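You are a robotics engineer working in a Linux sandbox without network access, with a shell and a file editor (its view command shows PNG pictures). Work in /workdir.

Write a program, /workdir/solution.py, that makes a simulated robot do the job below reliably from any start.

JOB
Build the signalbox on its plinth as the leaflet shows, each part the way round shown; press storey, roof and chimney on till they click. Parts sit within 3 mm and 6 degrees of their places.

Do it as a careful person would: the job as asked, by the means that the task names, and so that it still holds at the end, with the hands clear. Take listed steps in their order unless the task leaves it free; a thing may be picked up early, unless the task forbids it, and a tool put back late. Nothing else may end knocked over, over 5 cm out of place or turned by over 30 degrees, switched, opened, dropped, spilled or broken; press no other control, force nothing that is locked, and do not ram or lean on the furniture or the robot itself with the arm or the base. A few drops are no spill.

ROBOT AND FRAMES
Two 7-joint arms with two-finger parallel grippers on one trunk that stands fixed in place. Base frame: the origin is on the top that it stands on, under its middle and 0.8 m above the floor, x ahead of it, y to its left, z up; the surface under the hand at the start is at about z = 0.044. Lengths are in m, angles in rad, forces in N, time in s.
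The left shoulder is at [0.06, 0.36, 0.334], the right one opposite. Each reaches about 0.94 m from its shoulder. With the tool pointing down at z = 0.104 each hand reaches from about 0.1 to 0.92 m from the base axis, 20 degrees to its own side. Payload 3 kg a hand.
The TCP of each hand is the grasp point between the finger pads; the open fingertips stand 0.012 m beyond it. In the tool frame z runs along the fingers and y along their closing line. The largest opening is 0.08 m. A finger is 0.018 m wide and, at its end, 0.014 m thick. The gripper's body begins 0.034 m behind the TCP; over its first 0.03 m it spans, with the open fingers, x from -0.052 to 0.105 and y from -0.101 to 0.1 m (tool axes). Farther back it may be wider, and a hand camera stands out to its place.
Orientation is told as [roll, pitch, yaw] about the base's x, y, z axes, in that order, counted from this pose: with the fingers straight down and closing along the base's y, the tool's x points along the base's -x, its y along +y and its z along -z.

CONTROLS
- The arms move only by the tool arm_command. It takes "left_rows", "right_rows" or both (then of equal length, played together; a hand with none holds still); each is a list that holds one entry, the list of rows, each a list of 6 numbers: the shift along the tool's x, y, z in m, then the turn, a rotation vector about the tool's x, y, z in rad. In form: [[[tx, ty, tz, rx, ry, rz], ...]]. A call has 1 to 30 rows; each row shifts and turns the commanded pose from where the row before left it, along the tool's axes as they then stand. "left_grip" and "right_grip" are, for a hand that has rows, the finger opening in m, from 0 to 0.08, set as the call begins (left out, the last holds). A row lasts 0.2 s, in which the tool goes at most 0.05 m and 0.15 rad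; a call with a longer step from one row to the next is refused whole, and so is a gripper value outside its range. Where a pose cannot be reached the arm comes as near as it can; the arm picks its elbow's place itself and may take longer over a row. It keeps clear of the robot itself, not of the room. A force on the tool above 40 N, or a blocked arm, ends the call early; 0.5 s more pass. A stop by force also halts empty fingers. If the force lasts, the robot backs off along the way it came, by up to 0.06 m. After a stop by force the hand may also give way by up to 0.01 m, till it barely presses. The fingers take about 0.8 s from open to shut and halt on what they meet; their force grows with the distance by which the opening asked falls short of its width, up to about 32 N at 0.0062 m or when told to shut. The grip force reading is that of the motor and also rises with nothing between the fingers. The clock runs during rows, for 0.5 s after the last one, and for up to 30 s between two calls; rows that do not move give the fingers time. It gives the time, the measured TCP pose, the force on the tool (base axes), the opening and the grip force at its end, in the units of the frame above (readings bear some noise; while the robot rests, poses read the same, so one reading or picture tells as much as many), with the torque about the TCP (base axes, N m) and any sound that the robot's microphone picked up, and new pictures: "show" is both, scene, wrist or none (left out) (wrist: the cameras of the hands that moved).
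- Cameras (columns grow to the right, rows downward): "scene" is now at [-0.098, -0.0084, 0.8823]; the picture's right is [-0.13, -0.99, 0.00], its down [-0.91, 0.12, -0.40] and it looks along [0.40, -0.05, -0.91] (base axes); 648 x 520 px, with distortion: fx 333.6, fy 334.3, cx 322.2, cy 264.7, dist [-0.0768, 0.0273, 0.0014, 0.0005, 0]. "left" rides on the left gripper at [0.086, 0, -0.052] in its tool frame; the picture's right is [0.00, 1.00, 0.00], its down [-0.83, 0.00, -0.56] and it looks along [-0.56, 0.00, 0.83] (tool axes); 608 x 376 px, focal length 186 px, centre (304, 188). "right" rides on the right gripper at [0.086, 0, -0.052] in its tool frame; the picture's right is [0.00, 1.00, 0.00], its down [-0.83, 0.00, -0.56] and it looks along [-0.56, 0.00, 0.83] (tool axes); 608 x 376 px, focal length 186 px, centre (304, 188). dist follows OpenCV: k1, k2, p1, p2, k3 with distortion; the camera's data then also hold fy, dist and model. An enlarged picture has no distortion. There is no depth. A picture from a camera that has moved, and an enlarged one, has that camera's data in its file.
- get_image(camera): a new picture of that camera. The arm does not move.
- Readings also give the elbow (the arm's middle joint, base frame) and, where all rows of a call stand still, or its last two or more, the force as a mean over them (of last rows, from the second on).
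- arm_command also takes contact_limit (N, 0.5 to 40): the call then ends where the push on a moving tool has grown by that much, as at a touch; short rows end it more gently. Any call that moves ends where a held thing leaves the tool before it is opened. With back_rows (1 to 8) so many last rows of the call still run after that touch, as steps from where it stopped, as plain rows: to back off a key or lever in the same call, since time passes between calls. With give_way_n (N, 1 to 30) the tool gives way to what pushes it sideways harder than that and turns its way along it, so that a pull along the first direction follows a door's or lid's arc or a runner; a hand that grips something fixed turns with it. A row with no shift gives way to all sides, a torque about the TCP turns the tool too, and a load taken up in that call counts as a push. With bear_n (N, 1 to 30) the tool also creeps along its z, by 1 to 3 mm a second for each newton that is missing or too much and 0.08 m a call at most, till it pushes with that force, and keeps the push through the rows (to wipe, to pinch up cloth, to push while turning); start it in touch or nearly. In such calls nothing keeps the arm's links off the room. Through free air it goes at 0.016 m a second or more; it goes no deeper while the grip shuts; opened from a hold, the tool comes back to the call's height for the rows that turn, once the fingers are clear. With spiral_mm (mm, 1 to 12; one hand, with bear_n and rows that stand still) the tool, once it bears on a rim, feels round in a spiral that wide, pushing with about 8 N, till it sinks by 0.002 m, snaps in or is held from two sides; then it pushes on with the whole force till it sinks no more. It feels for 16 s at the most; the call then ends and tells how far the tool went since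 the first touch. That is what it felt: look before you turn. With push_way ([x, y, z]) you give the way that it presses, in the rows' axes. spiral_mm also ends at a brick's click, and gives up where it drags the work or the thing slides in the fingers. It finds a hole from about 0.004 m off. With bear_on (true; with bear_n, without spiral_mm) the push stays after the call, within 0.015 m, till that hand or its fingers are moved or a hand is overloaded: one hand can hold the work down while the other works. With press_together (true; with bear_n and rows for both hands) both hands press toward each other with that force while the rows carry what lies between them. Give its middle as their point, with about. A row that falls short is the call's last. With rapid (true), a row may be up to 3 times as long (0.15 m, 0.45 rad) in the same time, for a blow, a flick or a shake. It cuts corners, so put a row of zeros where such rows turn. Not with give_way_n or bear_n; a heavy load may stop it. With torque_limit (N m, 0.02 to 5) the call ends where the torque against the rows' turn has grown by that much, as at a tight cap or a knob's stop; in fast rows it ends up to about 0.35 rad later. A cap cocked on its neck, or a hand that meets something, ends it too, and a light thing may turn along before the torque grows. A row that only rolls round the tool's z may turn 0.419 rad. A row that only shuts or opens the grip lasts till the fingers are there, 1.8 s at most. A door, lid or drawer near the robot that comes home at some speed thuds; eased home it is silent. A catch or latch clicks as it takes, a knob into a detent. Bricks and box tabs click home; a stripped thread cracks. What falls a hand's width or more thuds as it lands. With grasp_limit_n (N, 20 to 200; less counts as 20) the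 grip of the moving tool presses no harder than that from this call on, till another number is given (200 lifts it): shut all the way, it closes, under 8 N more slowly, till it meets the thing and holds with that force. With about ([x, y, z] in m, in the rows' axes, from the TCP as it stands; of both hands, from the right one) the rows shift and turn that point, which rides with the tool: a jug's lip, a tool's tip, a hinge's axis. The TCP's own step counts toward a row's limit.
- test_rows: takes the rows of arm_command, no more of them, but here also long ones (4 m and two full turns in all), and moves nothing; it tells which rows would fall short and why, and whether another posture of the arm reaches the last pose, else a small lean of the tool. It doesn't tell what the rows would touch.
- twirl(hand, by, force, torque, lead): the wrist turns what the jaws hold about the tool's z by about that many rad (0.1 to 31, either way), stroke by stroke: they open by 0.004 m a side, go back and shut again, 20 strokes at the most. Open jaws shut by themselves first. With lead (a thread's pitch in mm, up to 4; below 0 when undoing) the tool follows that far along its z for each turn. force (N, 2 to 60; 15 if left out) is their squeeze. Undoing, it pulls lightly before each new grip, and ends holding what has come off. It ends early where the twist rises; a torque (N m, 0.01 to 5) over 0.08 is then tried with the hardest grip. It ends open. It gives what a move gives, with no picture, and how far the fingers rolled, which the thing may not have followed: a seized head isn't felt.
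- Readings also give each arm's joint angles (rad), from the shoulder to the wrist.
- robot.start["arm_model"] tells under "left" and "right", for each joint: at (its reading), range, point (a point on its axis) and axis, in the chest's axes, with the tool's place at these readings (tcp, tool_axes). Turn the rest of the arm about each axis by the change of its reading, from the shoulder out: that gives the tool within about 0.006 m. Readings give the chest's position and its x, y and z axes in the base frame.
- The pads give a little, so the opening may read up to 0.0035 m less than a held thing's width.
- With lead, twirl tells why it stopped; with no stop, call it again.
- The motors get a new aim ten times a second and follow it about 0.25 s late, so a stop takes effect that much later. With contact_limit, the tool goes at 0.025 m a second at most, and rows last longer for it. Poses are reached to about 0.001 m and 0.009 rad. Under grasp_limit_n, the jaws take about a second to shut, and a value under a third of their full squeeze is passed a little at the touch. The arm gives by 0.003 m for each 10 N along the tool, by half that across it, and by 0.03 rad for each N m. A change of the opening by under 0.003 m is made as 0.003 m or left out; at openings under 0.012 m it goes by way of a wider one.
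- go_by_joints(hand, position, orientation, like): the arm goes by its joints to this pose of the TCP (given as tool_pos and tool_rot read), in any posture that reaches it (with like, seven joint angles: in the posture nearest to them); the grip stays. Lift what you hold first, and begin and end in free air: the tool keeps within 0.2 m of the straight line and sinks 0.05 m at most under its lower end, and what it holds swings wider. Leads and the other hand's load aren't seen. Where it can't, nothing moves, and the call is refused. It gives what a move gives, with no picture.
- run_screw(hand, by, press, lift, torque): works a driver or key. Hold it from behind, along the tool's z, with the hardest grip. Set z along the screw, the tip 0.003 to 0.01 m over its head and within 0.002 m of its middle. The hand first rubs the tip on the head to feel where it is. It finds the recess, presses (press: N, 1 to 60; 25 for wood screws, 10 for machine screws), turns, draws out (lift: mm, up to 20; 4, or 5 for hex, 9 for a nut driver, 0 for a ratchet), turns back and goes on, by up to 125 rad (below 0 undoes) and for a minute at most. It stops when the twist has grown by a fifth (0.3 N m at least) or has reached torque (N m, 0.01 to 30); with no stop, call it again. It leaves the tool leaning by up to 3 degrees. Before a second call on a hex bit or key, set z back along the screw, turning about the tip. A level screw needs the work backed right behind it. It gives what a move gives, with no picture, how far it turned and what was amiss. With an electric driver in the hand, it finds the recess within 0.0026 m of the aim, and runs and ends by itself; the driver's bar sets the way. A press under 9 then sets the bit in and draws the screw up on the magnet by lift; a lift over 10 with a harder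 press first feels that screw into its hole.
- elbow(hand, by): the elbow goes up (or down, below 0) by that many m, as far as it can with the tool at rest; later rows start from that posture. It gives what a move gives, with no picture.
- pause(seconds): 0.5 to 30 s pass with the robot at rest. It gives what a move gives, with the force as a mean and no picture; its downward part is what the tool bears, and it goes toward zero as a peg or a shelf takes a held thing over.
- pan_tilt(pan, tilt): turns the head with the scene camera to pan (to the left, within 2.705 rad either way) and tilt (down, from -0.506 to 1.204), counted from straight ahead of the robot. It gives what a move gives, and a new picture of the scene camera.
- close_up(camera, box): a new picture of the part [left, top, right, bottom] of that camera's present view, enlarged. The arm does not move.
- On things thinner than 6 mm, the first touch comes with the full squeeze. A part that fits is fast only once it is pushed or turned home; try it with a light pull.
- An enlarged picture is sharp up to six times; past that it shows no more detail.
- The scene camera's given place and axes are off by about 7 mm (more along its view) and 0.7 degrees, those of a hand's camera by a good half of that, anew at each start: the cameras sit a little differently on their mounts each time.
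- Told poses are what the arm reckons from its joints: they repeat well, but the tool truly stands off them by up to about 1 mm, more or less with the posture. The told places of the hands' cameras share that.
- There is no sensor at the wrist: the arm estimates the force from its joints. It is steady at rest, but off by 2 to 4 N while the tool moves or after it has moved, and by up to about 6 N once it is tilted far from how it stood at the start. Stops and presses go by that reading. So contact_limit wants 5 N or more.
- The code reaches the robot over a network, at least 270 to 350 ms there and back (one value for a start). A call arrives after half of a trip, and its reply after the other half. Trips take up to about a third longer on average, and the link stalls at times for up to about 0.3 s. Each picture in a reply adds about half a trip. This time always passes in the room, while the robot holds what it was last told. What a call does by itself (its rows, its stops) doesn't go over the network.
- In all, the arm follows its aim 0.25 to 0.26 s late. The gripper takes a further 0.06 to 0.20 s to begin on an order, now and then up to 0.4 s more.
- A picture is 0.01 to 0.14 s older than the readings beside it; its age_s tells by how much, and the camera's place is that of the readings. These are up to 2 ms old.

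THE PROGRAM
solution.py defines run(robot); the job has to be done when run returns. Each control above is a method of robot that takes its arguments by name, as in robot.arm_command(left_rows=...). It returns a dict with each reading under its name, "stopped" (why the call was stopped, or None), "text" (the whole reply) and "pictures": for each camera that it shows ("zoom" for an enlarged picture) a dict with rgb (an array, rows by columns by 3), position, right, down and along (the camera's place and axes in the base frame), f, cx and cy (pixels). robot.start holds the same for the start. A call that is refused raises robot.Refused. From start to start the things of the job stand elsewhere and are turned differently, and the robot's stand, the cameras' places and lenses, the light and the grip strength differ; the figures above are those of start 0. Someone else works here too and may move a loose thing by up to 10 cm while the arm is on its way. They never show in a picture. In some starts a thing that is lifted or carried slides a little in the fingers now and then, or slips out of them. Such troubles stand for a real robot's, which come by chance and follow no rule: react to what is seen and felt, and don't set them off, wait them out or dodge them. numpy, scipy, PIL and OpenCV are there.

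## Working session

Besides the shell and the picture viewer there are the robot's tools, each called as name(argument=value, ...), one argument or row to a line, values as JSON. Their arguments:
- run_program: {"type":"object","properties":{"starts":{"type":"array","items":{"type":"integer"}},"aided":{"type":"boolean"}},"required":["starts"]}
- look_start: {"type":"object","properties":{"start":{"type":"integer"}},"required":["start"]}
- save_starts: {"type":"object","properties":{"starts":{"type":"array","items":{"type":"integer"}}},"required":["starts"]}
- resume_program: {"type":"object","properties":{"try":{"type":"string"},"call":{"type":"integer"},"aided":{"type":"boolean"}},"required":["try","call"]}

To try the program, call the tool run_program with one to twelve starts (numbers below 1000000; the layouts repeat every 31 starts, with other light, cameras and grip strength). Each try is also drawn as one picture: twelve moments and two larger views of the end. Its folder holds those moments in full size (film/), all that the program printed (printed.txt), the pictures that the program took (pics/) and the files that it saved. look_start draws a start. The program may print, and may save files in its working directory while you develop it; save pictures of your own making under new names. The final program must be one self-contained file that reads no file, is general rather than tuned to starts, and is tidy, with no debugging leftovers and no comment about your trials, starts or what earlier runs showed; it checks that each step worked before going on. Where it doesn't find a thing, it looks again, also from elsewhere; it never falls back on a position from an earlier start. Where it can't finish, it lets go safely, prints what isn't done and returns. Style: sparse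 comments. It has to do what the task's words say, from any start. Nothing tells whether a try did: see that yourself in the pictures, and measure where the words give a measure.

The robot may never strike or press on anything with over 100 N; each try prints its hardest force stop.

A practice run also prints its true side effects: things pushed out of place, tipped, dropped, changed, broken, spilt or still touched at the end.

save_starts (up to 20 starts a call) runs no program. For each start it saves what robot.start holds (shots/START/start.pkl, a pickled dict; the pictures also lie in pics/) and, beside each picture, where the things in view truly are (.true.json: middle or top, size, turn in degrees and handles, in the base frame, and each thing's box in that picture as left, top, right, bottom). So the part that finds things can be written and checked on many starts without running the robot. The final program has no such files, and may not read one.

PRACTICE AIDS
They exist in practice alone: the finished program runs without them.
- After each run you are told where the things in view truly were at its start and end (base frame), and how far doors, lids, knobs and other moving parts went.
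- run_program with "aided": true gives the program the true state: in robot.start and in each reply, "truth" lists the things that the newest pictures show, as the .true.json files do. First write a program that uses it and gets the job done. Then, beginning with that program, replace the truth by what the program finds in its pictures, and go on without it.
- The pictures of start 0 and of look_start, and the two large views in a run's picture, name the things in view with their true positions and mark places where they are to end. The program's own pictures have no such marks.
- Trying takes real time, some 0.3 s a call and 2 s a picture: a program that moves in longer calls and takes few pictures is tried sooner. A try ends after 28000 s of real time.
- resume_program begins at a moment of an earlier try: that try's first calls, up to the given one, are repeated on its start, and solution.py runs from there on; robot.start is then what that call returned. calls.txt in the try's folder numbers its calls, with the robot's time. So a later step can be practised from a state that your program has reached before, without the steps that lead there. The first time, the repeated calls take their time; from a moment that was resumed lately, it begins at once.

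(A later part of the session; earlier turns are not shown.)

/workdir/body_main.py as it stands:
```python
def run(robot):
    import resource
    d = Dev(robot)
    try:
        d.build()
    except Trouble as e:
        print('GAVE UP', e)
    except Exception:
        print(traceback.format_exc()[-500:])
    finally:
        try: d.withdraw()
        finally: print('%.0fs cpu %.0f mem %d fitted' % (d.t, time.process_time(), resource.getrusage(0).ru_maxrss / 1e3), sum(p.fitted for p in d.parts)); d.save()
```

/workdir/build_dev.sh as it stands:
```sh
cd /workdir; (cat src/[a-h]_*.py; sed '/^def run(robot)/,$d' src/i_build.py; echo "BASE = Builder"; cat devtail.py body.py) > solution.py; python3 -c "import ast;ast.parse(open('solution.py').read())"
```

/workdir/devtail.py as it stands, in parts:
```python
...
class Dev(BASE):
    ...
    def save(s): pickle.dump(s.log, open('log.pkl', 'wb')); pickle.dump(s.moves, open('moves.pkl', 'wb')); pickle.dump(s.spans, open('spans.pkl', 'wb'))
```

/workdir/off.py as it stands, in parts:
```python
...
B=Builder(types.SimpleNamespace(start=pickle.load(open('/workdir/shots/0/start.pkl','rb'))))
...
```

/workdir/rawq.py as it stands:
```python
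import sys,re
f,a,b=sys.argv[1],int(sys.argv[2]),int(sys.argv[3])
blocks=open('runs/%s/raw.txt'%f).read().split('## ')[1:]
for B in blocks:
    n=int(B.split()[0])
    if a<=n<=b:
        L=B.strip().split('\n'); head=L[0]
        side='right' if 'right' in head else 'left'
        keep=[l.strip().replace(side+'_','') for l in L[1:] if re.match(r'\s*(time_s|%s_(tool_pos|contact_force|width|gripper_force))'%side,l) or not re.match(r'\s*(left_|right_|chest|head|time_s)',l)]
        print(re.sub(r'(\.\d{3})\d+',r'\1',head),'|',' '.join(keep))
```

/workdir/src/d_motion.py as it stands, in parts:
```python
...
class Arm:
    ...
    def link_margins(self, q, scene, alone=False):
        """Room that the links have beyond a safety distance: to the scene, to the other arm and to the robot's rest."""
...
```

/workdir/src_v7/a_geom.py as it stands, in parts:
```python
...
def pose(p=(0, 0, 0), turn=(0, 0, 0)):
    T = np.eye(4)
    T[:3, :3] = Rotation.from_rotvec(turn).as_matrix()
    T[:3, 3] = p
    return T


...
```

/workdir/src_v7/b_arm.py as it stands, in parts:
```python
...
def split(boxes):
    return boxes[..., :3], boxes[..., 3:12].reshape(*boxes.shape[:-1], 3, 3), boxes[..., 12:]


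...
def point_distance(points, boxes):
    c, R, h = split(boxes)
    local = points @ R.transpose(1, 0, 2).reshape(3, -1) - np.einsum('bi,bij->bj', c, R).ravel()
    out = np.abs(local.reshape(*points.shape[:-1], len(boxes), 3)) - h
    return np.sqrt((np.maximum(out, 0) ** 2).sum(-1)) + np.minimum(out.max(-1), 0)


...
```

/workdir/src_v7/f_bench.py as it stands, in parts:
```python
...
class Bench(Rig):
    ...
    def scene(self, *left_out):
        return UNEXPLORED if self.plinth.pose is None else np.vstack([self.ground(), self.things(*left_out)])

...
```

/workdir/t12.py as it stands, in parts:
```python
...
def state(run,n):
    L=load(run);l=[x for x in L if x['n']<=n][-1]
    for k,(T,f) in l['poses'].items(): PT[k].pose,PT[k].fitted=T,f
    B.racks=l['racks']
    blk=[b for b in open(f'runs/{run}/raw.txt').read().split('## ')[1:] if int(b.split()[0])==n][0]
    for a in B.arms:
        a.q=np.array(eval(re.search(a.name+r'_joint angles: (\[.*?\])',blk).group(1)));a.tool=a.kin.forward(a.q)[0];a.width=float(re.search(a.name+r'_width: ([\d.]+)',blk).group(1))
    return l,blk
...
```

```bash
cd /workdir; sed -n '/===== stairs/,$p' runs/033_start263/notes.txt | cut -c1-200 | head -90; grep -h "hardest press" runs/033_*/raw.txt | sort | uniq -c | sort -k1 -n | tail -20
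```

```text
[605 1210s p129] ===== stairs
[612 1224s p131] examine stairs 0.75 [0.96 0.85] [0.31 0.3 ]
[612 1224s p131] found stairs [ 185.1 -303.5   -0.1] [   0.2    0.2 -179.5] [0.86 0.68]
[612 1224s p131] grasp left 0.0 way 3 merit 0.84 onward 0.13 stage [ 0.  -8.5 46.6] [  0.  30. -90.]
[612 1224s p131] grasp left 0.0 way 4 merit 0.84 onward 0.12 stage [ 0.  -8.5 46.6] [  0. -30.  90.]
[612 1224s p131] drag left 0.16 0.04 [0. 0. 1.] [-0.57 60.    0.  ] [ 188.1 -316.3   84.4] [-45.3  35.4 -14.6]
[625 1278s p131] stop hand): the force on the tool changed by as much as was asked 
[641 1307s p133] examine stairs 0.78 [0.96 0.9 ] [0.34 0.29]
[641 1307s p133] found stairs [ 183.9 -245.6   -0. ] [   0.3   -0.  -179. ] [0.83 0.8 ]
[641 1307s p133] grasp right 0.26 way 0 merit 0.85 onward 0.58 seat [  0.  -23.2  30.6] [  0.  60. -90.]
[646 1318s p134] before grasp 0.98 554 [ 0.18  0.61  0.55  0.11 -0.19  0.18]
[648 1322s p134] gripped 21.7 22.0 [-0.2  2.   2.2]
[650 1323s p134] in arm_command ['[283.1 360.3 764. ] [179.7  16.6 179.7]', '[ 183.3 -221.7   45.5] [-179.4  -60.2  -89.4]']
[650 1323s p134] TROUBLE the stairs slipped out of the fingers
[665 1344s p137] search stairs [[ 0.19 -0.25  0.03]
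 [ 0.19 -0.28  0.03]
 [ 0.17 -0.27  0.03]] [0.27 0.12 0.12] [ 190.  -250.5    0.4] [  3.1  -3.4 174.6]
[677 1365s p139] examine stairs 0.76 [0.96 0.88] [0.28 0.33]
[677 1365s p139] found stairs [ 192.5 -247.8   -0.4] [  0.1  -0.1 174.3] [0.82 0.85]
[691 1387s p141] examine stairs 0.76 [0.95 0.89] [0.29 0.32]
[691 1387s p141] found stairs [ 192.8 -248.4   -0.1] [  0.2  -0.  174.1] [0.77 0.8 ]
[691 1387s p141] grasp left 0.11 way 0 merit 0.98 onward 0.13 stage [ 0.  -3.5 38. ] [  0.  30. -90.]
[702 1416s p142] before grasp 0.93 215 [ 0.47  1.17 -0.47  0.45 -0.14  0.23]
[704 1420s p142] gripped 22.0 22.0 [-3.   1.1 -0.2]
[706 1422s p142] in arm_command ['[ 193.5 -243.5   73.4] [179.9 -29.7 -95.5]', '[ 282.8 -360.3  763.7] [180.   16.6 179.8]']
[706 1422s p142] TROUBLE the stairs slipped out of the fingers
[743 1476s p145] search stairs [[ 0.19 -0.25  0.03]
 [ 0.19 -0.29  0.03]] [0.24 0.11] [ 194.6 -248.9    2. ] [  1.7   0.7 177.5]
[753 1494s p147] examine stairs 0.76 [0.96 0.89] [0.3  0.29]
[753 1494s p147] found stairs [ 193.  -248.8    0. ] [  0.2  -0.  176.1] [0.76 0.77]
[763 1510s p149] examine stairs 0.76 [0.97 0.89] [0.29 0.3 ]
[763 1510s p149] found stairs [ 193.  -248.8   -0.2] [  0.2  -0.  176.2] [0.77 0.76]
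[763 1510s p149] grasp left 0.11 way 0 merit 0.98 onward 0.13 stage [ 0.  -3.5 38. ] [  0.  30. -90.]
[775 1540s p150] before grasp 0.96 213 [ 0.61  1.35 -0.32  0.42 -0.1   0.12]
[777 1544s p150] gripped 22.0 22.0 [-3.8  0.4 -0.8]
[779 1548s p150] deliver stage 0.06 [  30. -160.  -10.] [ 0.  0. 45.]
[790 1563s p151] gauge 0.88 293 [-0.18  0.5  -0.57  0.13  0.12 -0.36] [0.71 0.58 0.56 0.59]
[798 1578s p153] examine stairs 0.87 [0.99 0.99] [0.4  0.35]
[798 1578s p153] found stairs [271.1  49.4  13.7] [  0.   -0.2 -44.5] [0.95 0.93]
[798 1578s p153] grasp left 0.27 way 0 merit 0.9 onward 0.58 seat [  0.  -21.1  29.3] [  0.  60. -90.]
[802 1588s p154] before grasp 1.0 555 [-0.94 -0.14 -0.26  0.15 -0.05 -0.03]
[804 1593s p154] gripped 21.7 22.0 [-2.4 -3.   0.1]
[806 1595s p154] deliver seat 0.37 [ 73.6 -32.7   3.8] [-6.7  0.   0. ]
[818 1614s p155] steady left 0.96 114 [ 0.39  0.6   0.9   0.02  0.   -0.08]
[819 1614s p156] steady right 0.83 406 [ 0.45  1.11  0.16  0.03 -0.01  0.04]
[819 1614s p156] gauge 0.95 623 [-1.19  0.08  0.14  0.27 -2.79 -0.23] [0.93 0.88 0.88 0.88 0.14 0.48 0.22]
[820 1617s p156] lower None
[821 1617s p157] steady left 0.96 129 [ 0.29  0.59  0.74 -0.01 -0.09  0.11]
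[822 1617s p158] steady right 0.83 396 [0.61 1.01 0.41 0.02 0.   0.03]
[822 1617s p158] gauge 0.96 632 [-0.   -0.12 -0.02  0.26 -0.18  0.03] [0.94 0.89 0.78 0.89 0.07 0.47 0.22]
[824 1622s p158]   at [-0.01 -0.29 -0.41  0.09  0.2   0.08] [-3.2 -1.   0.3]
[825 1624s p158]   at [ 0.29 -0.39 -0.61  0.09 -0.03  0.14] [-3.4  0.2  6.6]
[844 1660s p158]   pushed [ 0.63  0.03 -0.73  0.09  0.01 -0.06] [-1.6  3.8  1.6]
[845 1663s p158]   bore [ 2.03  0.03 -0.63  0.06  0.13 -0.  ] [-5.2  3.3  3.4]
[849 1672s p159] steady right 0.98 364 [ 0.44  1.25  1.09  0.01 -0.03 -0.02]
[850 1672s p160] steady left 0.78 380 [ 1.19  0.5  -0.1   0.08 -0.05 -0.04]
[850 1672s p160] misfit 0.95 673 [ 0.43 -0.16  0.44] [0.82 0.82 0.44 0.39 0.39 0.83]
```

```bash
cd /workdir; sed -n '210,232p' runs/033_start264/notes.txt | cut -c1-200; python3 rawq.py 033_start264 562 568; cat t12.py; cat t17.py; cat off.py
```

```text
[546 1070s p114] stop None ['heard: snap']
[546 1070s p114]   at [ 0.72 -0.34  0.18 -0.52  0.25 -0.24] [-3.4  5.8 25.4]
[549 1074s p115] steady left 0.87 235 [ 1.27  0.34  0.09  0.04 -0.05 -0.01]
[550 1074s p116] steady right 0.81 600 [ 1.43  0.59  0.29  0.03  0.07 -0.05]
[550 1074s p116] misfit 0.77 685 [0.17 0.25 0.25] [0.88 0.88 0.83 0.64]
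[550 1074s p116] ===== chimney
[558 1099s p118] examine chimney 0.83 [0.87 0.93] [0.39 0.36]
[558 1099s p118] found chimney [ 309.1 -404.8   20.5] [ -0.4  86.6 105. ] [0.96 0.97]
[559 1099s p119] review stairs 0.6
[559 1099s p119] grasp right 0.04 way 0 merit 0.24 onward 0.2 stage [-9.5  0.  19.8] [ 90.   0. -90.]
[559 1099s p119] grasp right 0.04 way 0 merit 0.24 onward 0.2 stage [ 9.5 -0.  19.8] [90.  0. 90.]
[565 1136s p120] before grasp 0.93 196 [-0.32 -0.16  0.37  0.02 -0.19 -0.05]
[566 1139s p120] stop None ['the right forearm leant on something, up to 9 N']
[567 1141s p120] gripped 38.7 39.7 [-0.5 -0.7 -0.5]
[569 1143s p120] deliver meeting 0.09 [  92.7 -151.3  260.9] [ 17.5 -37.3 -33.7]
[584 1169s p122] gauge 0.86 274 [-0.74  0.3   0.26  0.72  1.36 -0.18] [0.91 0.86 0.85 0.86]
[586 1177s p122] gripped 15.0 15.0 [ 0.8  1.4 -1. ]
[590 1182s p123] gauge 0.97 87 [ 1.06 -0.34 -0.28 -0.09  1.33 -0.06] [0.82 0.55 0.63 0.67]
[590 1182s p123] deliver seat 0.11 [-30.    0.  140.6] [  0.   0. -90.]
[611 1222s p124] steady left 0.96 152 [ 1.45  0.21  0.5   0.02  0.06 -0.32]
[612 1222s p125] steady right 0.86 473 [ 1.99  1.12 -0.13  0.1  -0.37 -0.31]
[612 1222s p125] gauge 0.9 251 [-1.33  0.4   0.97  0.01  0.08  0.1 ] [0.85 0.8  0.8  0.8 ]
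[613 1225s p125] lower None
562 go_by_joints {'hand': 'right', 'position': [0.382, -0.627, 0.174]}  | time_s: 1131.1 tool_pos: [0.3829, -0.6278, 0.1741] contact_force: [-1.8, -0.1, -0.6] width: 0.0494 gripper_force: 0.1
563 go_by_joints {'hand': 'right', 'position': [0.315, -0.494, 0.105]}  | time_s: 1134.0 tool_pos: [0.3162, -0.495, 0.105] contact_force: [-0.1, 0.0, -0.3] width: 0.0494 gripper_force: 0.1
564 go_by_joints {'hand': 'right', 'position': [0.304, -0.387, 0.056]}  | time_s: 1136.0 tool_pos: [0.3043, -0.3875, 0.0566] contact_force: [-1.0, -0.4, -0.4] width: 0.0494 gripper_force: 0.1
566 arm_command {'right_rows': 7, 'contact_limit': 9}  | time_s: 1138.9 tool_pos: [0.3037, -0.3865, 0.0313] contact_force: [-0.6, -0.7, -0.7] width: 0.0494 gripper_force: 0.1 right joints allow a turn about the tool's z of: [5.236, -1.745] the right forearm leant on something, up to 9 N
567 arm_command {'right_rows': 1, 'right_grip': 0.0}  | time_s: 1140.9 tool_pos: [0.3038, -0.3866, 0.0314] contact_force: [-0.5, -0.7, -0.5] width: 0.0387 gripper_force: 41.9 right joints allow a turn about the tool's z of: [5.236, -1.745]
568 arm_command {'right_rows': 3}  | time_s: 1142.3 tool_pos: [0.3041, -0.3863, 0.0438] contact_force: [-0.6, -0.2, -1.3] width: 0.0387 gripper_force: 41.9 right joints allow a turn about the tool's z of: [5.236, -1.571]
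from off import *
import re
def state(run,n):
    L=load(run);l=[x for x in L if x['n']<=n][-1]
    for k,(T,f) in l['poses'].items(): PT[k].pose,PT[k].fitted=T,f
    B.racks=l['racks']
    blk=[b for b in open(f'runs/{run}/raw.txt').read().split('## ')[1:] if int(b.split()[0])==n][0]
    for a in B.arms:
        a.q=np.array(eval(re.search(a.name+r'_joint angles: (\[.*?\])',blk).group(1)));a.tool=a.kin.forward(a.q)[0];a.width=float(re.search(a.name+r'_width: ([\d.]+)',blk).group(1))
    return l,blk
if __name__=='__main__':
    l,blk=state('023_start110',426);a=B.right;print(a.q,a.link_margins(a.q,B.scene()))
    balls=a.kin.balls(a.q)[0];D=point_distance(balls,B.scene())-a.kin.ball_size[:,None]
    for i in range(4,len(balls)): print(i,np.round(balls[i],3),D[i].argmin(),round(D[i].min(),3))
    print({k:v for k,v in l['truth'].items() if 'leaf' in k or 'digg' in k or 'exc' in k})
    for run,n in (('023_start108',349),('023_start108',350),('023_start103',300),('023_start103',302),('023_start103',305),('023_start103',330)):
        try: l,blk=state(run,n)
        except IndexError: continue
        print(run,n,blk.split('\n')[0][:50],B.left.link_margins(B.left.q,B.scene()))
        bl,br=B.left.kin.balls(B.left.q)[0],B.right.kin.balls(B.right.q)[0];s=B.left.kin.ball_size
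        D=np.linalg.norm(bl[:,None]-br,axis=2)-s[:,None]-s;print('   ',np.unravel_index(D.argmin(),D.shape),D.min())
from t12 import *
import glob
for f in sorted(glob.glob('runs/02*/raw.txt')):
    run=f.split('/')[1]
    for blk in open(f).read().split('## ')[1:]:
        m=re.search(r'the (\w+) (\w+) leant on something, up to (\d+)',blk)
        if m:
            n=int(blk.split()[0])
            try: l,_=state(run,n)
            except IndexError: continue
            a=getattr(B,m.group(1));balls=a.kin.balls(a.q)[0];s=a.kin.ball_size
            D=point_distance(balls,B.scene())-s[:,None];D[:4]=9;i,j=np.unravel_index(D.argmin(),D.shape)
            E=np.linalg.norm(balls[:,None]-a.other.kin.balls(a.other.q)[0],axis=2)-s[:,None]-s
            print(run,n,m.group(1),m.group(2),m.group(3),blk.split('\n')[0][4:30],np.round(a.q,2),'scene',i,j,round(D.min(),3),np.round(balls[i],2),'other',np.unravel_index(E.argmin(),E.shape)[0],round(E.min(),3),np.round(a.link_margins(a.q,B.scene())[0],3))
from dev import *
import time,types
exec(open('/workdir/src/d_motion.py').read());exec(open('/workdir/src/f_bench.py').read());exec(open('/workdir/src/g_grasp.py').read());exec(open('/workdir/src/h_plan.py').read());exec(open('/workdir/src/i_build.py').read())
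class FakeArm:
    def __init__(s,**k): s.__dict__.update(k)
def mkviews(L,final=True):
    arms={n:FakeArm(name=n,mount_error=np.eye(4),white=np.ones(3,np.float32)) for n in('left','right')}
    vs=[]
    for i,l in enumerate(L):
        a=arms[l['cam']];a.mount_error=l['mount'];a.white=l['white']
        v=View(l['pic'],a,l['hands']);v.tag=l['tag'];v.id=i;v.l=l;vs.append(v)
    return arms,vs
def show(v,items,scale=1.5,crop=True,gain=1.3):
    o=types.SimpleNamespace(rgb=v.rgb,T=v.camera,proj=lambda P:v.project(P)[0])
    im=draw(o,items,scale,crop,gain).copy()
    if im.size: cv2.putText(im,'%d %s'%(v.id,v.arm.name[0]),(3,14),0,0.5,(0,255,255))
    return im
rng=np.random.default_rng(0)
import glob
RUNS=[os.path.basename(r) for r in sorted(glob.glob('/workdir/runs/012_*'))]
B=Builder(types.SimpleNamespace(start=pickle.load(open('/workdir/shots/0/start.pkl','rb'))))
for a in B.arms: a.q=PARKED;a.tool=a.kin.forward(PARKED)[0]
PT=B.named
NAMES={'plinth': 'stone plinth', 'floor': 'plank floor', 'heater': 'black model heater', 'storey': 'glazed storey', 'roof': 'slate roof', 'chimney': 'brick chimney', 'stairs': 'green staircase'}
def desc(T): return '%s %s'%(np.round(T[:3,3]*1e3,1),np.round(Rotation.from_matrix(T[:3,:3]).as_euler('xyz',True),2))
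def tr(L,n): return L[-1]['truth'].get(NAMES.get(n,n))
def prep(run):
    L=load(run);arms,vs=mkviews(L);cal=pickle.load(open('/workdir/cal.pkl','rb'))
    B.plinth.pose=L[-1]['poses']['plinth'][0]
    if run in cal:
        for n,a in arms.items(): a.mount_error=cal[run][0][n]
        B.plinth.pose=cal[run][1]
    for p in B.parts: p.pose=None
    return L,vs
def err(p,T,t):
    d=np.linalg.norm(apply(T,p.shape.centre)-t['centre'])*1e3
    per=360/p.turns;y=(heading(T)/DEG-t['yaw']+per/2)%per-per/2
    return d,y,np.arccos(np.clip(T[2,2],-1,1))/DEG-t['tilt']
def truepose(p,L,views):
    t=tr(L,p.name);c=t['centre'];G=[]
    if t['tilt']>60:
        for r in TOPPLED[:4]:
            for y in np.arange(24)*np.pi/12: G.append(shift(*c)@rot_z(y)@r@shift(*-p.shape.centre))
    else:
        a=t['tilt']*DEG
        for y in np.arange(12)*np.pi/6: G.append(shift(*c)@pose(turn=(a*np.cos(y),a*np.sin(y),0))@rot_z(t['yaw']*DEG)@shift(*-p.shape.centre))
    G=np.array(G);P,s=climb(p.shape,G,views,[.003]*3,rng,150,20)
    P,s=climb(p.shape,P[:5],views,[.003]*3+[.0015]*5,rng,300)
    return fit(p.shape,P[0],views).pose
def layout(s):
    t=truth(s);w=t['long blind wall']['centre'];K=shift(w[0]-.0678,w[1]-.1797,.024)@rot_z(-np.pi/2);B.plinth.pose=K
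    for p in B.parts:
        d=t.get(NAMES.get(p.name,p.name));p.fitted=False;p.stays=[];p.patience=0.6;p.visited=[]
        if d is None: p.pose=shift(.16,.12,0);continue
        y,a=d['yaw']*DEG,d['tilt']*DEG
        if p.name=='chimney': R=rot_z(y)@rot_y(-a)
        elif d['tilt']>60: R=rot_z(y)@(rot_x(a) if p.name=='lever frame' else rot_y(a))
        else:
            k=apply(inv(K),d['centre']);R=(rot_y(-a) if k[1]+.222<k[0]+.251 else rot_x(-a))@rot_z(y)
        p.pose=shift(*d['centre'])@R@shift(*-p.shape.centre)
    B.racks=np.array([solid(np.multiply((-1,1),w.body[0,12]/MM),(side*2.5,side*8),(0,15),w.pose) for w in B.parts[:4] for side in (1,-1)])
```

```bash
cd /workdir; cat > t40.py <<'E'
from t12 import *
l,blk=state('033_start264',566);a=B.right
print(a.q,a.link_margins(a.q,B.scene()))
balls=a.kin.balls(a.q)[0];S=B.scene();D=point_distance(balls,S)-a.kin.ball_size[:,None]
for i in range(4,len(balls)):
    j=D[i].argmin();print(i,np.round(balls[i],3),a.kin.ball_size[i],j,round(D[i].min(),3),np.round(S[j,:3],3),np.round(S[j,12:],3))
print(B.plinth.pose[:3,3])
print(blk)
E
python3 t40.py; ls runs/033_start264; ls runs/033_start264/film
```

```text
[-0.675  0.382  0.784  2.786  1.974 -0.227 -2.18 ] [[0.042 0.444 0.034]]
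4 [ 0.138 -0.423  0.583] 0.062 26 0.242 [ 0.06 -0.36  0.14] [0.065 0.065 0.14 ]
5 [ 0.227 -0.369  0.62 ] 0.068 26 0.287 [ 0.06 -0.36  0.14] [0.065 0.065 0.14 ]
6 [ 0.235 -0.475  0.591] 0.068 26 0.266 [ 0.06 -0.36  0.14] [0.065 0.065 0.14 ]
7 [ 0.315 -0.406  0.57 ] 0.062 5 0.254 [ 0.49  -0.256  0.202] [0.214 0.05  0.078]
8 [ 0.319 -0.39   0.512] 0.062 5 0.201 [ 0.49  -0.256  0.202] [0.214 0.05  0.078]
9 [ 0.323 -0.371  0.445] 0.06 5 0.143 [ 0.49  -0.256  0.202] [0.214 0.05  0.078]
10 [ 0.29  -0.339  0.379] 0.05 5 0.131 [ 0.49  -0.256  0.202] [0.214 0.05  0.078]
11 [ 0.266 -0.311  0.312] 0.045 26 0.099 [ 0.06 -0.36  0.14] [0.065 0.065 0.14 ]
12 [ 0.27  -0.292  0.245] 0.058 26 0.087 [ 0.06 -0.36  0.14] [0.065 0.065 0.14 ]
13 [ 0.336 -0.315  0.243] 0.055 5 0.05 [ 0.49  -0.256  0.202] [0.214 0.05  0.078]
14 [ 0.306 -0.397  0.221] 0.05 2 0.081 [ 0.43  -0.256  0.144] [0.214 0.015 0.153]
15 [ 0.307 -0.401  0.281] 0.05 5 0.084 [ 0.49  -0.256  0.202] [0.214 0.05  0.078]
16 [ 0.321 -0.357  0.242] 0.055 5 0.065 [ 0.49  -0.256  0.202] [0.214 0.05  0.078]
17 [ 0.305 -0.394  0.167] 0.06 2 0.044 [ 0.43  -0.256  0.144] [0.214 0.015 0.153]
18 [ 0.304 -0.39   0.102] 0.055 55 0.018 [ 0.304 -0.386  0.022] [0.008 0.008 0.01 ]
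19 [ 0.286 -0.323  0.111] 0.048 61 0.024 [ 0.22  -0.273  0.047] [0.011 0.015 0.032]
20 [ 0.323 -0.458  0.102] 0.048 2 0.009 [ 0.43  -0.256  0.144] [0.214 0.015 0.153]
21 [ 0.217 -0.414  0.097] 0.028 1 0.055 [ 0.368 -0.069 -0.031] [0.4   0.16  0.045]
22 [ 0.338 -0.38   0.092] 0.04 2 -0.001 [ 0.43  -0.256  0.144] [0.214 0.015 0.153]
23 [ 0.293 -0.348  0.042] 0.03 56 -0.005 [ 0.304 -0.386  0.022] [0.004 0.004 0.02 ]
24 [ 0.314 -0.425  0.037] 0.03 1 -0.007 [ 0.368 -0.069 -0.031] [0.4   0.16  0.045]
[0.43  0.08  0.024]
566 arm_command {'right_rows': 7, 'contact_limit': 9} 
 time_s: 1138.9
left_tool_pos: [0.2829, 0.3604, 0.7644]
left_tool_rot: [0.0, -0.293, 0.0]
left_contact_force: [-0.3, 1.3, -0.3]
left_torque: [-0.17, -0.15, -0.16]
left_width: 0.0238
left_gripper_force: 0.1
left_joint angles: [0.007, -0.75, -0.002, 1.6, -0.003, 1.998, 0.002]
left_elbow: [-0.095, 0.361, 0.621]
right_tool_pos: [0.3037, -0.3865, 0.0313]
right_tool_rot: [0.059, 0.0, 0.27]
right_contact_force: [-0.6, -0.7, -0.7]
right_torque: [0.05, -0.14, -0.03]
right_width: 0.0494
right_gripper_force: 0.1
right_joint angles: [-0.675, 0.382, 0.784, 2.786, 1.974, -0.227, -2.18]
right_elbow: [0.2312, -0.4221, 0.6052]
right joints allow a turn about the tool's z of: [5.236, -1.745]
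the right forearm leant on something, up to 9 N
chest position: [-0.0001, 0.0, 0.3341]
chest axes: [[1.0, 0.0, 0.0], [0.0, 1.0, 0.0], [0.0, 0.0, 1.0]]
head pan, tilt: [-0.236, 1.049]

calls.txt
film
film.png
log.pkl
moves.pkl
notes.txt
pics
printed.txt
raw.txt
solution.py
spans.pkl
00_0s.png
01_47s.png
02_99s.png
03_157s.png
04_223s.png
05_310s.png
06_487s.png
07_678s.png
08_839s.png
09_982s.png
10_1215s.png
11_1356s.png
```

```bash
cd /workdir; sed -i "s#runs/02\*/raw.txt#runs/0[23]*/raw.txt#" t17.py; python3 t17.py 2>&1 | cut -c1-230; python3 - <<'E'
from off import *
k=B.right.kin;print(k.low,k.high)
print(np.round(k.points,3),np.round(k.axes,2),k.zero)
E
```

```text
020_start39 490 left wrist 19 go_by_joints {'hand': 'lef [ 0.75 -0.99 -0.28  2.05  1.04  1.17 -1.12] scene 15 11 -0.01 [0.27 0.45 0.87] other 1 0.313 [-0.018  0.392  0.317]
020_start45 181 left forearm 61 go_by_joints {'hand': 'lef [ 1.48 -1.19 -0.3   1.99  2.24 -0.16 -2.34] scene 5 11 -0.045 [0.11 0.64 0.51] other 0 0.239 [-0.053  0.254  0.271]
023_start110 426 right forearm 7 arm_command {'right_rows': [-0.12  0.23  0.22  2.88  2.34 -0.01 -2.66] scene 24 2 -0.006 [ 0.27 -0.43  0.04] other 0 0.456 [0.018 0.435 0.014]
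023_start110 427 right forearm 5 arm_command {'right_rows': [-0.1   0.23  0.21  2.88  2.34 -0.01 -2.67] scene 24 2 -0.007 [ 0.27 -0.43  0.04] other 0 0.456 [0.018 0.435 0.015]
024_start125 126 left forearm 49 arm_command {'left_rows':  [ 1.36  0.62 -1.19  2.46  1.58  2.5   1.01] scene 15 11 -0.002 [0.48 0.28 0.22] other 24 0.072 [-0.01   0.048  0.164]
024_start125 128 left forearm 13 go_by_joints {'hand': 'lef [ 1.36  0.62 -1.19  2.45  1.58  2.5   1.01] scene 15 11 -0.003 [0.49 0.28 0.22] other 24 0.074 [-0.011  0.05   0.166]
024_start125 129 left forearm 6 go_by_joints {'hand': 'rig [ 1.36  0.62 -1.19  2.45  1.58  2.5   1.01] scene 15 11 -0.003 [0.49 0.28 0.22] other 24 0.083 [-0.011  0.045  0.166]
025_start125 234 left forearm 49 arm_command {'left_rows':  [-0.42  0.33  0.72  2.43  0.96  1.47 -3.06] scene 15 11 -0.003 [0.52 0.26 0.24] other 23 0.054 [-0.011  0.03   0.193]
025_start125 236 left forearm 8 go_by_joints {'hand': 'lef [-0.4   0.24  0.78  2.45  1.05  1.5  -3.03] scene 15 11 0.026 [0.5  0.23 0.27] other 23 0.027 [0.018 0.003 0.184]
029_start187 351 left forearm 47 go_by_joints {'hand': 'lef [ 1.39 -1.4  -0.72  2.86 -1.24 -0.4   0.55] scene 5 11 -0.111 [0.1  0.68 0.41] other 24 0.407 [-0.119  0.383  0.026]
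029_start187 352 left forearm 36 go_by_joints {'hand': 'lef [ 1.39 -1.4  -0.72  2.86 -1.25 -0.39  0.55] scene 5 11 -0.112 [0.1  0.68 0.41] other 24 0.408 [-0.12   0.384  0.026]
029_start187 353 left forearm 19 go_by_joints {'hand': 'rig [ 1.39 -1.4  -0.72  2.86 -1.25 -0.39  0.55] scene 5 11 -0.112 [0.1  0.68 0.41] other 24 0.408 [-0.12   0.384  0.026]
029_start187 354 left forearm 14 go_by_joints {'hand': 'lef [ 1.14 -1.31 -0.52  2.61 -0.98 -0.04  0.48] scene 5 11 -0.051 [0.02 0.66 0.46] other 24 0.421 [-0.059  0.397  0.122]
029_start222 709 left forearm 56 go_by_joints {'hand': 'lef [ 1.52 -0.85 -0.46  1.92  2.43 -0.06 -1.94] scene 5 11 -0.005 [0.13 0.57 0.58] other 0 0.313 [-0.013  0.277  0.279]
030_start228 490 left wrist 96 go_by_joints {'hand': 'lef [ 0.07 -0.63 -0.03  2.12  0.81  1.66 -1.58] scene 15 11 0.005 [0.41 0.38 0.78] other 1 0.456 [-0.003  0.425  0.288]
030_start234 460 right forearm 9 arm_command {'right_rows': [-0.16  0.22  0.28  2.88  2.32 -0.02 -2.63] scene 24 2 -0.009 [ 0.28 -0.42  0.04] other 0 0.457 [0.018 0.431 0.016]
Traceback (most recent call last):
  File "/workdir/t17.py", line 9, in <module>
    try: l,_=state(run,n)
             ~~~~~^^^^^^^
  File "/workdir/t12.py", line 4, in state
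    L=load(run);l=[x for x in L if x['n']<=n][-1]
  File "/workdir/dev.py", line 4, in load
    def load(run): return pickle.load(open(f'/workdir/runs/{run}/log.pkl','rb'))
                                      ~~~~^^^^^^^^^^^^^^^^^^^^^^^^^^^^^^^^^^^^^
FileNotFoundError: [Errno 2] No such file or directory: '/workdir/runs/032_start228/log.pkl'
[-2.862 -1.728 -2.862  0.105 -2.862 -0.576 -3.648] [2.862 1.728 2.862 3.037 2.862 3.124 2.077]
[[ 0.06  -0.36   0.334]
 [ 0.06  -0.36   0.334]
 [ 0.098 -0.356  0.648]
 [ 0.178 -0.34   0.638]
 [ 0.539 -0.266  0.501]
 [ 0.539 -0.266  0.501]
 [ 0.625 -0.248  0.394]] [[ 0.    0.    1.  ]
 [-0.1   0.99  0.  ]
 [ 0.12  0.01  0.99]
 [-0.2   0.98  0.01]
 [ 0.83  0.17 -0.54]
 [-0.2   0.98 -0.  ]
 [-0.   -0.   -1.  ]] [ 0.104  0.122  0.095  2.017 -0.014  1.004  0.207]
```

```bash
cd /workdir; sed -n '560,572p' runs/033_start264/calls.txt | cut -c1-200; for r in 023_start110:426 030_start234:460; do python3 rawq.py ${r%:*} $((${r#*:}-2)) $((${r#*:}+2)) | cut -c1-260; done; cat pv.py | head -30
```

```text
560 1120.8 s arm_command
561 1128.9 s go_by_joints
562 1131.1 s go_by_joints
563 1134.0 s go_by_joints
564 1136.0 s go_by_joints
565 1136.3 s close_up
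566 1138.9 s arm_command
567 1140.9 s arm_command
568 1142.3 s arm_command
569 1143.3 s arm_command
570 1145.8 s go_by_joints
571 1147.2 s go_by_joints
572 1148.7 s go_by_joints
424 go_by_joints {'hand': 'right', 'position': [0.258, -0.391, 0.057]}  | time_s: 916.4 tool_pos: [0.2581, -0.3917, 0.0574] contact_force: [-0.9, 0.1, 2.0] width: 0.0385 gripper_force: 0.0
426 arm_command {'right_rows': 7, 'contact_limit': 9}  | time_s: 919.2 tool_pos: [0.2578, -0.391, 0.0322] contact_force: [-1.0, -0.5, 2.5] width: 0.0385 gripper_force: 0.0 right joints allow a turn about the tool's z of: [0.175, -0.524] the right forearm leant
427 arm_command {'right_rows': 1, 'right_grip': 0.0}  | time_s: 920.6 tool_pos: [0.2578, -0.3912, 0.0313] contact_force: [-1.7, -0.2, 2.7] width: 0.0147 gripper_force: 44.0 right joints allow a turn about the tool's z of: [0.175, -0.524] the right forearm lean
428 arm_command {'right_rows': 3}  | time_s: 922.1 tool_pos: [0.258, -0.3912, 0.0433] contact_force: [-0.5, -0.7, -1.0] width: 0.0147 gripper_force: 44.2 right joints allow a turn about the tool's z of: [0.175, -0.524]
458 go_by_joints {'hand': 'right', 'position': [0.259, -0.388, 0.059]}  | time_s: 972.8 tool_pos: [0.2594, -0.3885, 0.0592] contact_force: [-0.2, -0.2, -1.0] width: 0.0381 gripper_force: 0.1
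460 arm_command {'right_rows': 7, 'contact_limit': 9}  | time_s: 975.7 tool_pos: [0.2606, -0.3879, 0.0342] contact_force: [-0.5, -1.6, 0.7] width: 0.0381 gripper_force: 0.0 right joints allow a turn about the tool's z of: [0.175, -0.698] the right forearm lean
461 arm_command {'right_rows': 1, 'right_grip': 0.0}  | time_s: 977.1 tool_pos: [0.2605, -0.3881, 0.0344] contact_force: [-0.8, -1.8, 0.8] width: 0.015 gripper_force: 33.7 right joints allow a turn about the tool's z of: [0.175, -0.698]
462 arm_command {'right_rows': 3}  | time_s: 978.6 tool_pos: [0.2605, -0.3882, 0.046] contact_force: [-0.4, 0.0, 0.1] width: 0.015 gripper_force: 34.6 right joints allow a turn about the tool's z of: [0.175, -0.698]
import sys
from off import *
run=sys.argv[1];L=load(run);arms,vs=mkviews(L)
ims=[]
for i in map(int,sys.argv[2].split(',')):
    v=vs[i];l=v.l;items=[]
    if len(sys.argv)>3:
        for h,(n,H) in l['holds'].items(): items.append((PT[n].shape,(l['TL'] if h=='left' else l['TR'])@H))
    im=show(v,items,0.9,False)
    ims.append(im)
tile(ims,'v/a.png',1700)
```

```bash
cd /workdir; cat > body.py <<'E'
def run(robot):
    from PIL import Image
    def say(r, tag):
        print(tag, np.round(r['right_tool_pos'], 4), r['right_joint angles'], [l for l in r['text'].split('\n') if 'leant' in l])
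    say(robot.start, 'start')
    for k in range(6):
        r = robot.arm_command(right_rows=[[[0, 0, 0.0042, 0, 0, 0]]], contact_limit=9); say(r, k)
    r = robot.pause(seconds=1); say(r, 'pause')
    for i, (p, t) in enumerate([(-0.7, 0.9), (-0.9, 0.6)]):
        try:
            r = robot.pan_tilt(pan=p, tilt=t); Image.fromarray(r['pictures']['scene']['rgb']).save('sc%d.png' % i)
        except Exception as e: print(e)
E
sh build_dev.sh
```

```text
(no output)
```

resume_program(
  try="033_start264",
  call=565,
)

```text
start 264: the program ran to its end; ended at 1149 s after 9 calls; force stops 0; side effects: none; picture: runs/034_start264/film.png
truly, at the start (base frame, m): long blind wall middle [0.497, 0.26, 0.044], turned -90.0 degrees; short blind wall middle [0.407, 0.26, 0.044], turned -90.0 degrees; door wall middle [0.362, 0.26, 0.044], turned -90.0 degrees; window wall middle [0.452, 0.26, 0.044], turned -90.0 degrees; plank floor middle [0.367, 0.356, 0.013], turned 180.0 degrees; lever frame middle [0.211, -0.452, 0.034], turned 112.0 degrees; black model heater middle [0.257, -0.31, 0.036], turned -90.0 degrees; green staircase middle [0.216, -0.255, 0.046], turned -167.0 degrees; glazed storey middle [0.286, 0.273, 0.042], turned -8.0 degrees; slate roof middle [0.22, -0.119, 0.031], turned 91.0 degrees; brick chimney middle [0.304, -0.385, 0.022], turned -75.0 degrees; tied bundle of pipes middle [0.577, -0.117, 0.072], turned -90.0 degrees; pipe with the small wire loop middle [0.613, -0.105, 0.071], turned -90.0 degrees; model yard hut middle [0.691, -0.086, 0.075], turned -90.0 degrees; yellow wagon middle [0.594, -0.122, 0.04], turned -90.0 degrees; model goods shed middle [0.755, -0.151, 0.085], turned -90.0 degrees
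truly, at the end (base frame, m): long blind wall middle [0.456, 0.08, 0.054], turned -90.0 degrees; short blind wall middle [0.429, 0.029, 0.054], turned 180.0 degrees; door wall middle [0.429, 0.132, 0.054], turned -180.0 degrees; window wall middle [0.404, 0.081, 0.054], turned -90.0 degrees; plank floor middle [0.43, 0.081, 0.088], turned -90.0 degrees; lever frame middle [0.422, 0.075, 0.108], turned -90.0 degrees; green staircase middle [0.216, -0.255, 0.046], turned -167.0 degrees; glazed storey middle [0.43, 0.081, 0.116], turned -90.0 degrees; slate roof middle [0.43, 0.081, 0.157], turned -90.0 degrees; brick chimney middle [0.304, -0.386, 0.022], turned -75.0 degrees; leaflet middle [0.443, -0.258, 0.147], turned -89.0 degrees; pipe with the wire sling middle [0.589, -0.423, 0.092], turned -90.0 degrees; red wagon middle [0.594, -0.425, 0.04], turned -90.0 degrees; signalbox kit board middle [0.367, -0.07, 0.015], turned -90.0 degrees; digger stick middle [0.628, -0.412, 0.229], turned to -0.0 degrees (shut 0.0, open 28.0); tied bundle of pipes middle [0.577, -0.117, 0.072], turned -90.0 degrees
truly, parts that move: yellow wagon fourth wheelset turns from 0 (shut) to 360 (open) degrees: -0 at the start, -0 to -0 on the way, -0 at the end; bucket link turns from 0 (shut) to 80 (open) degrees: 0 at the start, 0 to 0 on the way, 0 at the end; servo push rod turns from 0 (shut) to 80 (open) degrees: 0 at the start, 0 to 0 on the way, 0 at the end; bucket rocker turns from 0 (shut) to 80 (open) degrees: -0 at the start, -0 to -0 on the way, -0 at the end; digger stick turns from 0 (shut) to 28 (open) degrees: -0 at the start, -0 to -0 on the way, -0 at the end; lifting hook turns from 0 (shut) to 70 (open) degrees: -0 at the start, -0 to -0 on the way, -0 at the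 end; digger coupler turns from 0 (shut) to 22 (open) degrees: -0 at the start, -0 to -0 on the way, -0 at the end; red wagon fourth wheelset turns from 0 (shut) to 360 (open) degrees: 0 at the start, 0 to 0 on the way, 0 at the end
start [ 0.3044 -0.3877  0.0565] [-0.969, 0.4, 1.044, 2.756, 2.142, -0.342, -2.398] []
0 [ 0.3047 -0.3881  0.0517] [-0.93, 0.401, 1.005, 2.758, 2.115, -0.326, -2.367] ['the right forearm leant on something, up to 5 N']
1 [ 0.3044 -0.3875  0.0477] [-0.881, 0.396, 0.965, 2.765, 2.087, -0.307, -2.33] ['the right forearm leant on something, up to 6 N']
2 [ 0.3044 -0.3868  0.0439] [-0.84, 0.396, 0.93, 2.768, 2.063, -0.293, -2.297] ['the right forearm leant on something, up to 5 N']
3 [ 0.3045 -0.3869  0.0397] [-0.796, 0.394, 0.888, 2.772, 2.033, -0.274, -2.262] ['the right forearm leant on something, up to 6 N']
4 [ 0.3046 -0.3869  0.0351] [-0.735, 0.391, 0.834, 2.777, 2.0, -0.251, -2.22] ['the right forearm leant on something, up to 8 N']
5 [ 0.3046 -0.3855  0.0309] [-0.67, 0.384, 0.78, 2.782, 1.97, -0.227, -2.176] ['the right forearm leant on something, up to 7 N']
pause [ 0.3047 -0.3856  0.0311] [-0.668, 0.384, 0.78, 2.782, 1.97, -0.227, -2.176] []
```

```bash
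cd /workdir; ls runs/034_start264 runs/034_start264/film; python3 - <<'E'
from PIL import Image
import glob
ims=[Image.open(f'runs/034_start264/sc{i}.png') for i in (0,1)]
W=sum(i.width for i in ims);o=Image.new('RGB',(W,ims[0].height));x=0
for i in ims: o.paste(i,(x,0));x+=i.width
o.save('v/a.png')
E
```

```text
runs/034_start264:
calls.txt
film
film.png
pics
printed.txt
sc0.png
sc1.png
solution.py

runs/034_start264/film:
00_0s.png
01_47s.png
02_87s.png
03_139s.png
04_197s.png
05_277s.png
06_433s.png
07_605s.png
08_795s.png
09_933s.png
10_1093s.png
11_1149s.png
```

View /workdir/runs/034_start264/film.png

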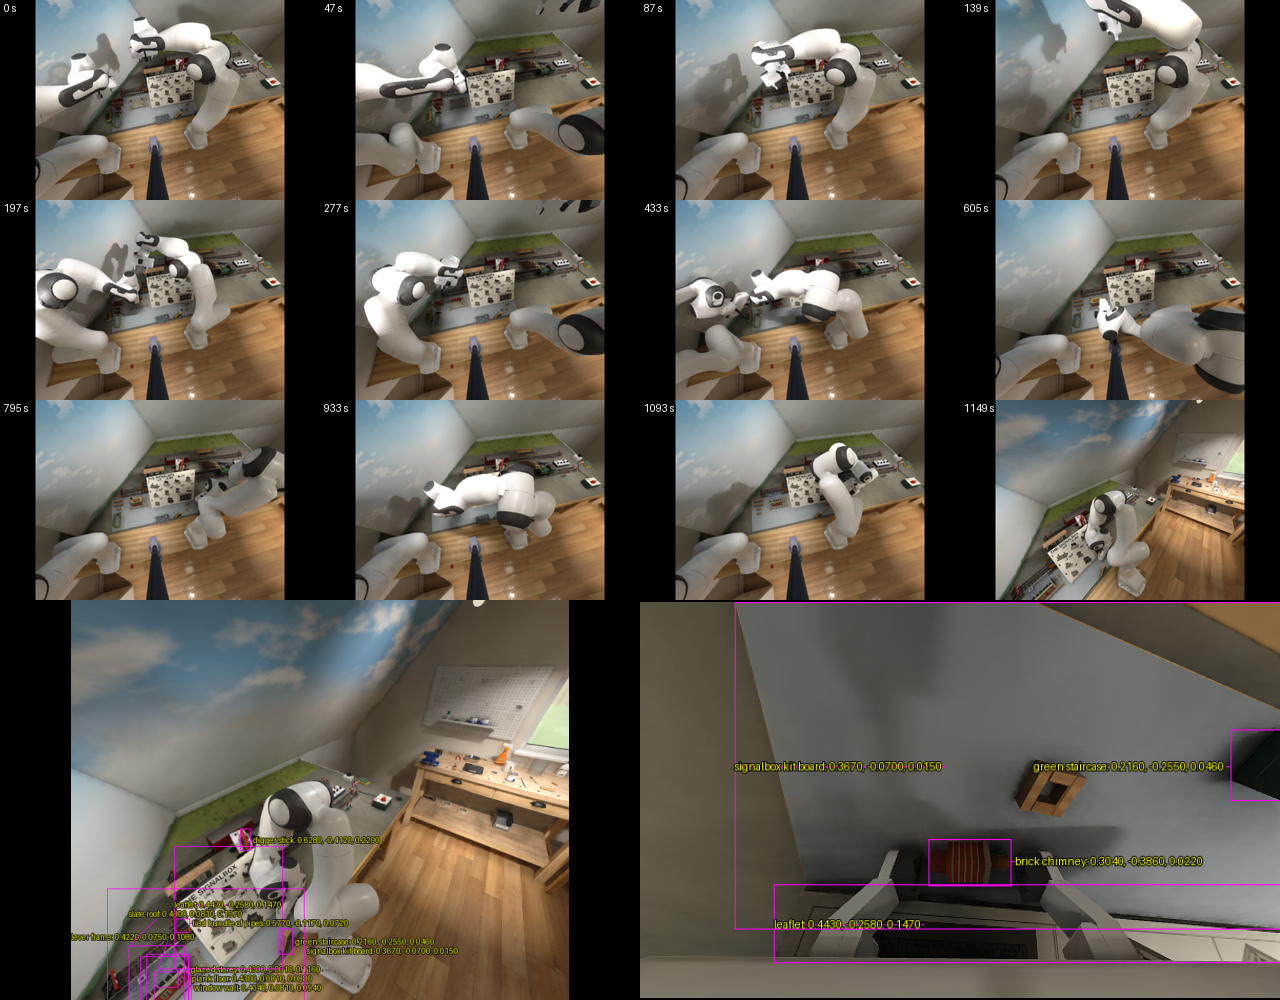

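View /workdir/v/a.png

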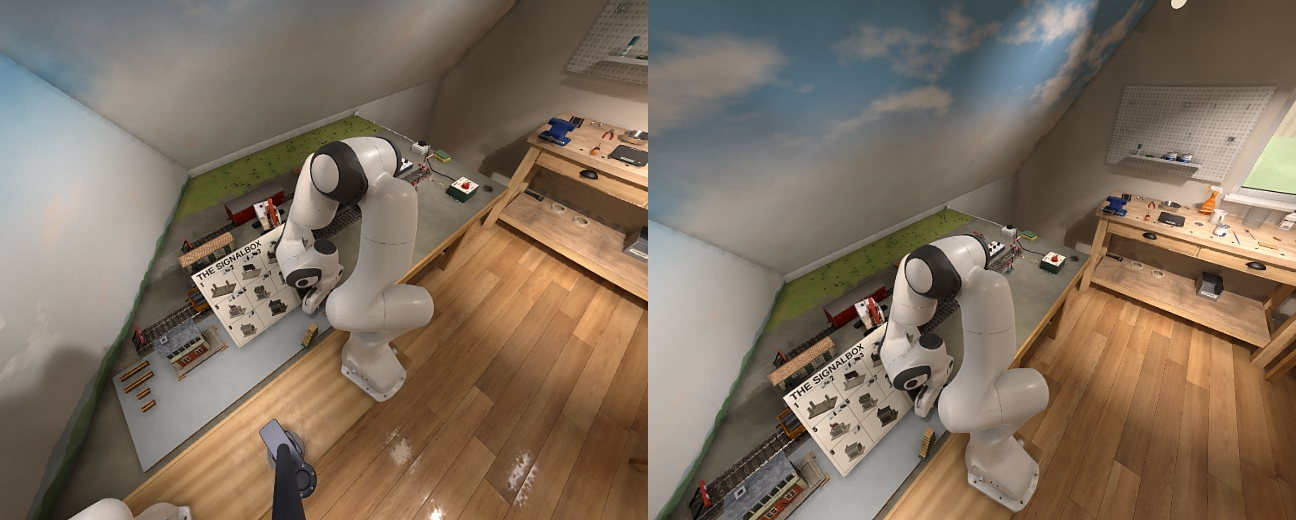

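```bash
cd /workdir; cp body_main.py body.py; sh build_dev.sh; cp -r src src_v8; awk '{l=length($0); if(l>120)a++; if(l>130)b++; if(l>140)c++; if(l>150)d++} END{print a,b,c,d}' src/*.py; which black pyflakes pycodestyle flake8 autopep8 yapf ruff pylint vulture 2>/dev/null; python3 -m pip list 2>/dev/null | head -60; cat ed.py
```

```text
91 40 17 8
def sub(f,a,b,n=1):
    s=open(f).read()
    assert s.count(a)>=1,(f,a)
    open(f,'w').write(s.replace(a,b) if n==0 else s.replace(a,b,n))
def between(f,a,b,new):
    s=open(f).read();i=s.index(a);j=s.index(b,i) if b else len(s)
    open(f,'w').write(s[:i]+new+s[j:])
A,Bm,C,D,E,F,G,H,I=['/workdir/src/%s.py'%n for n in 'a_geom b_arm c_vision d_motion e_parts f_bench g_grasp h_plan i_build'.split()]
```

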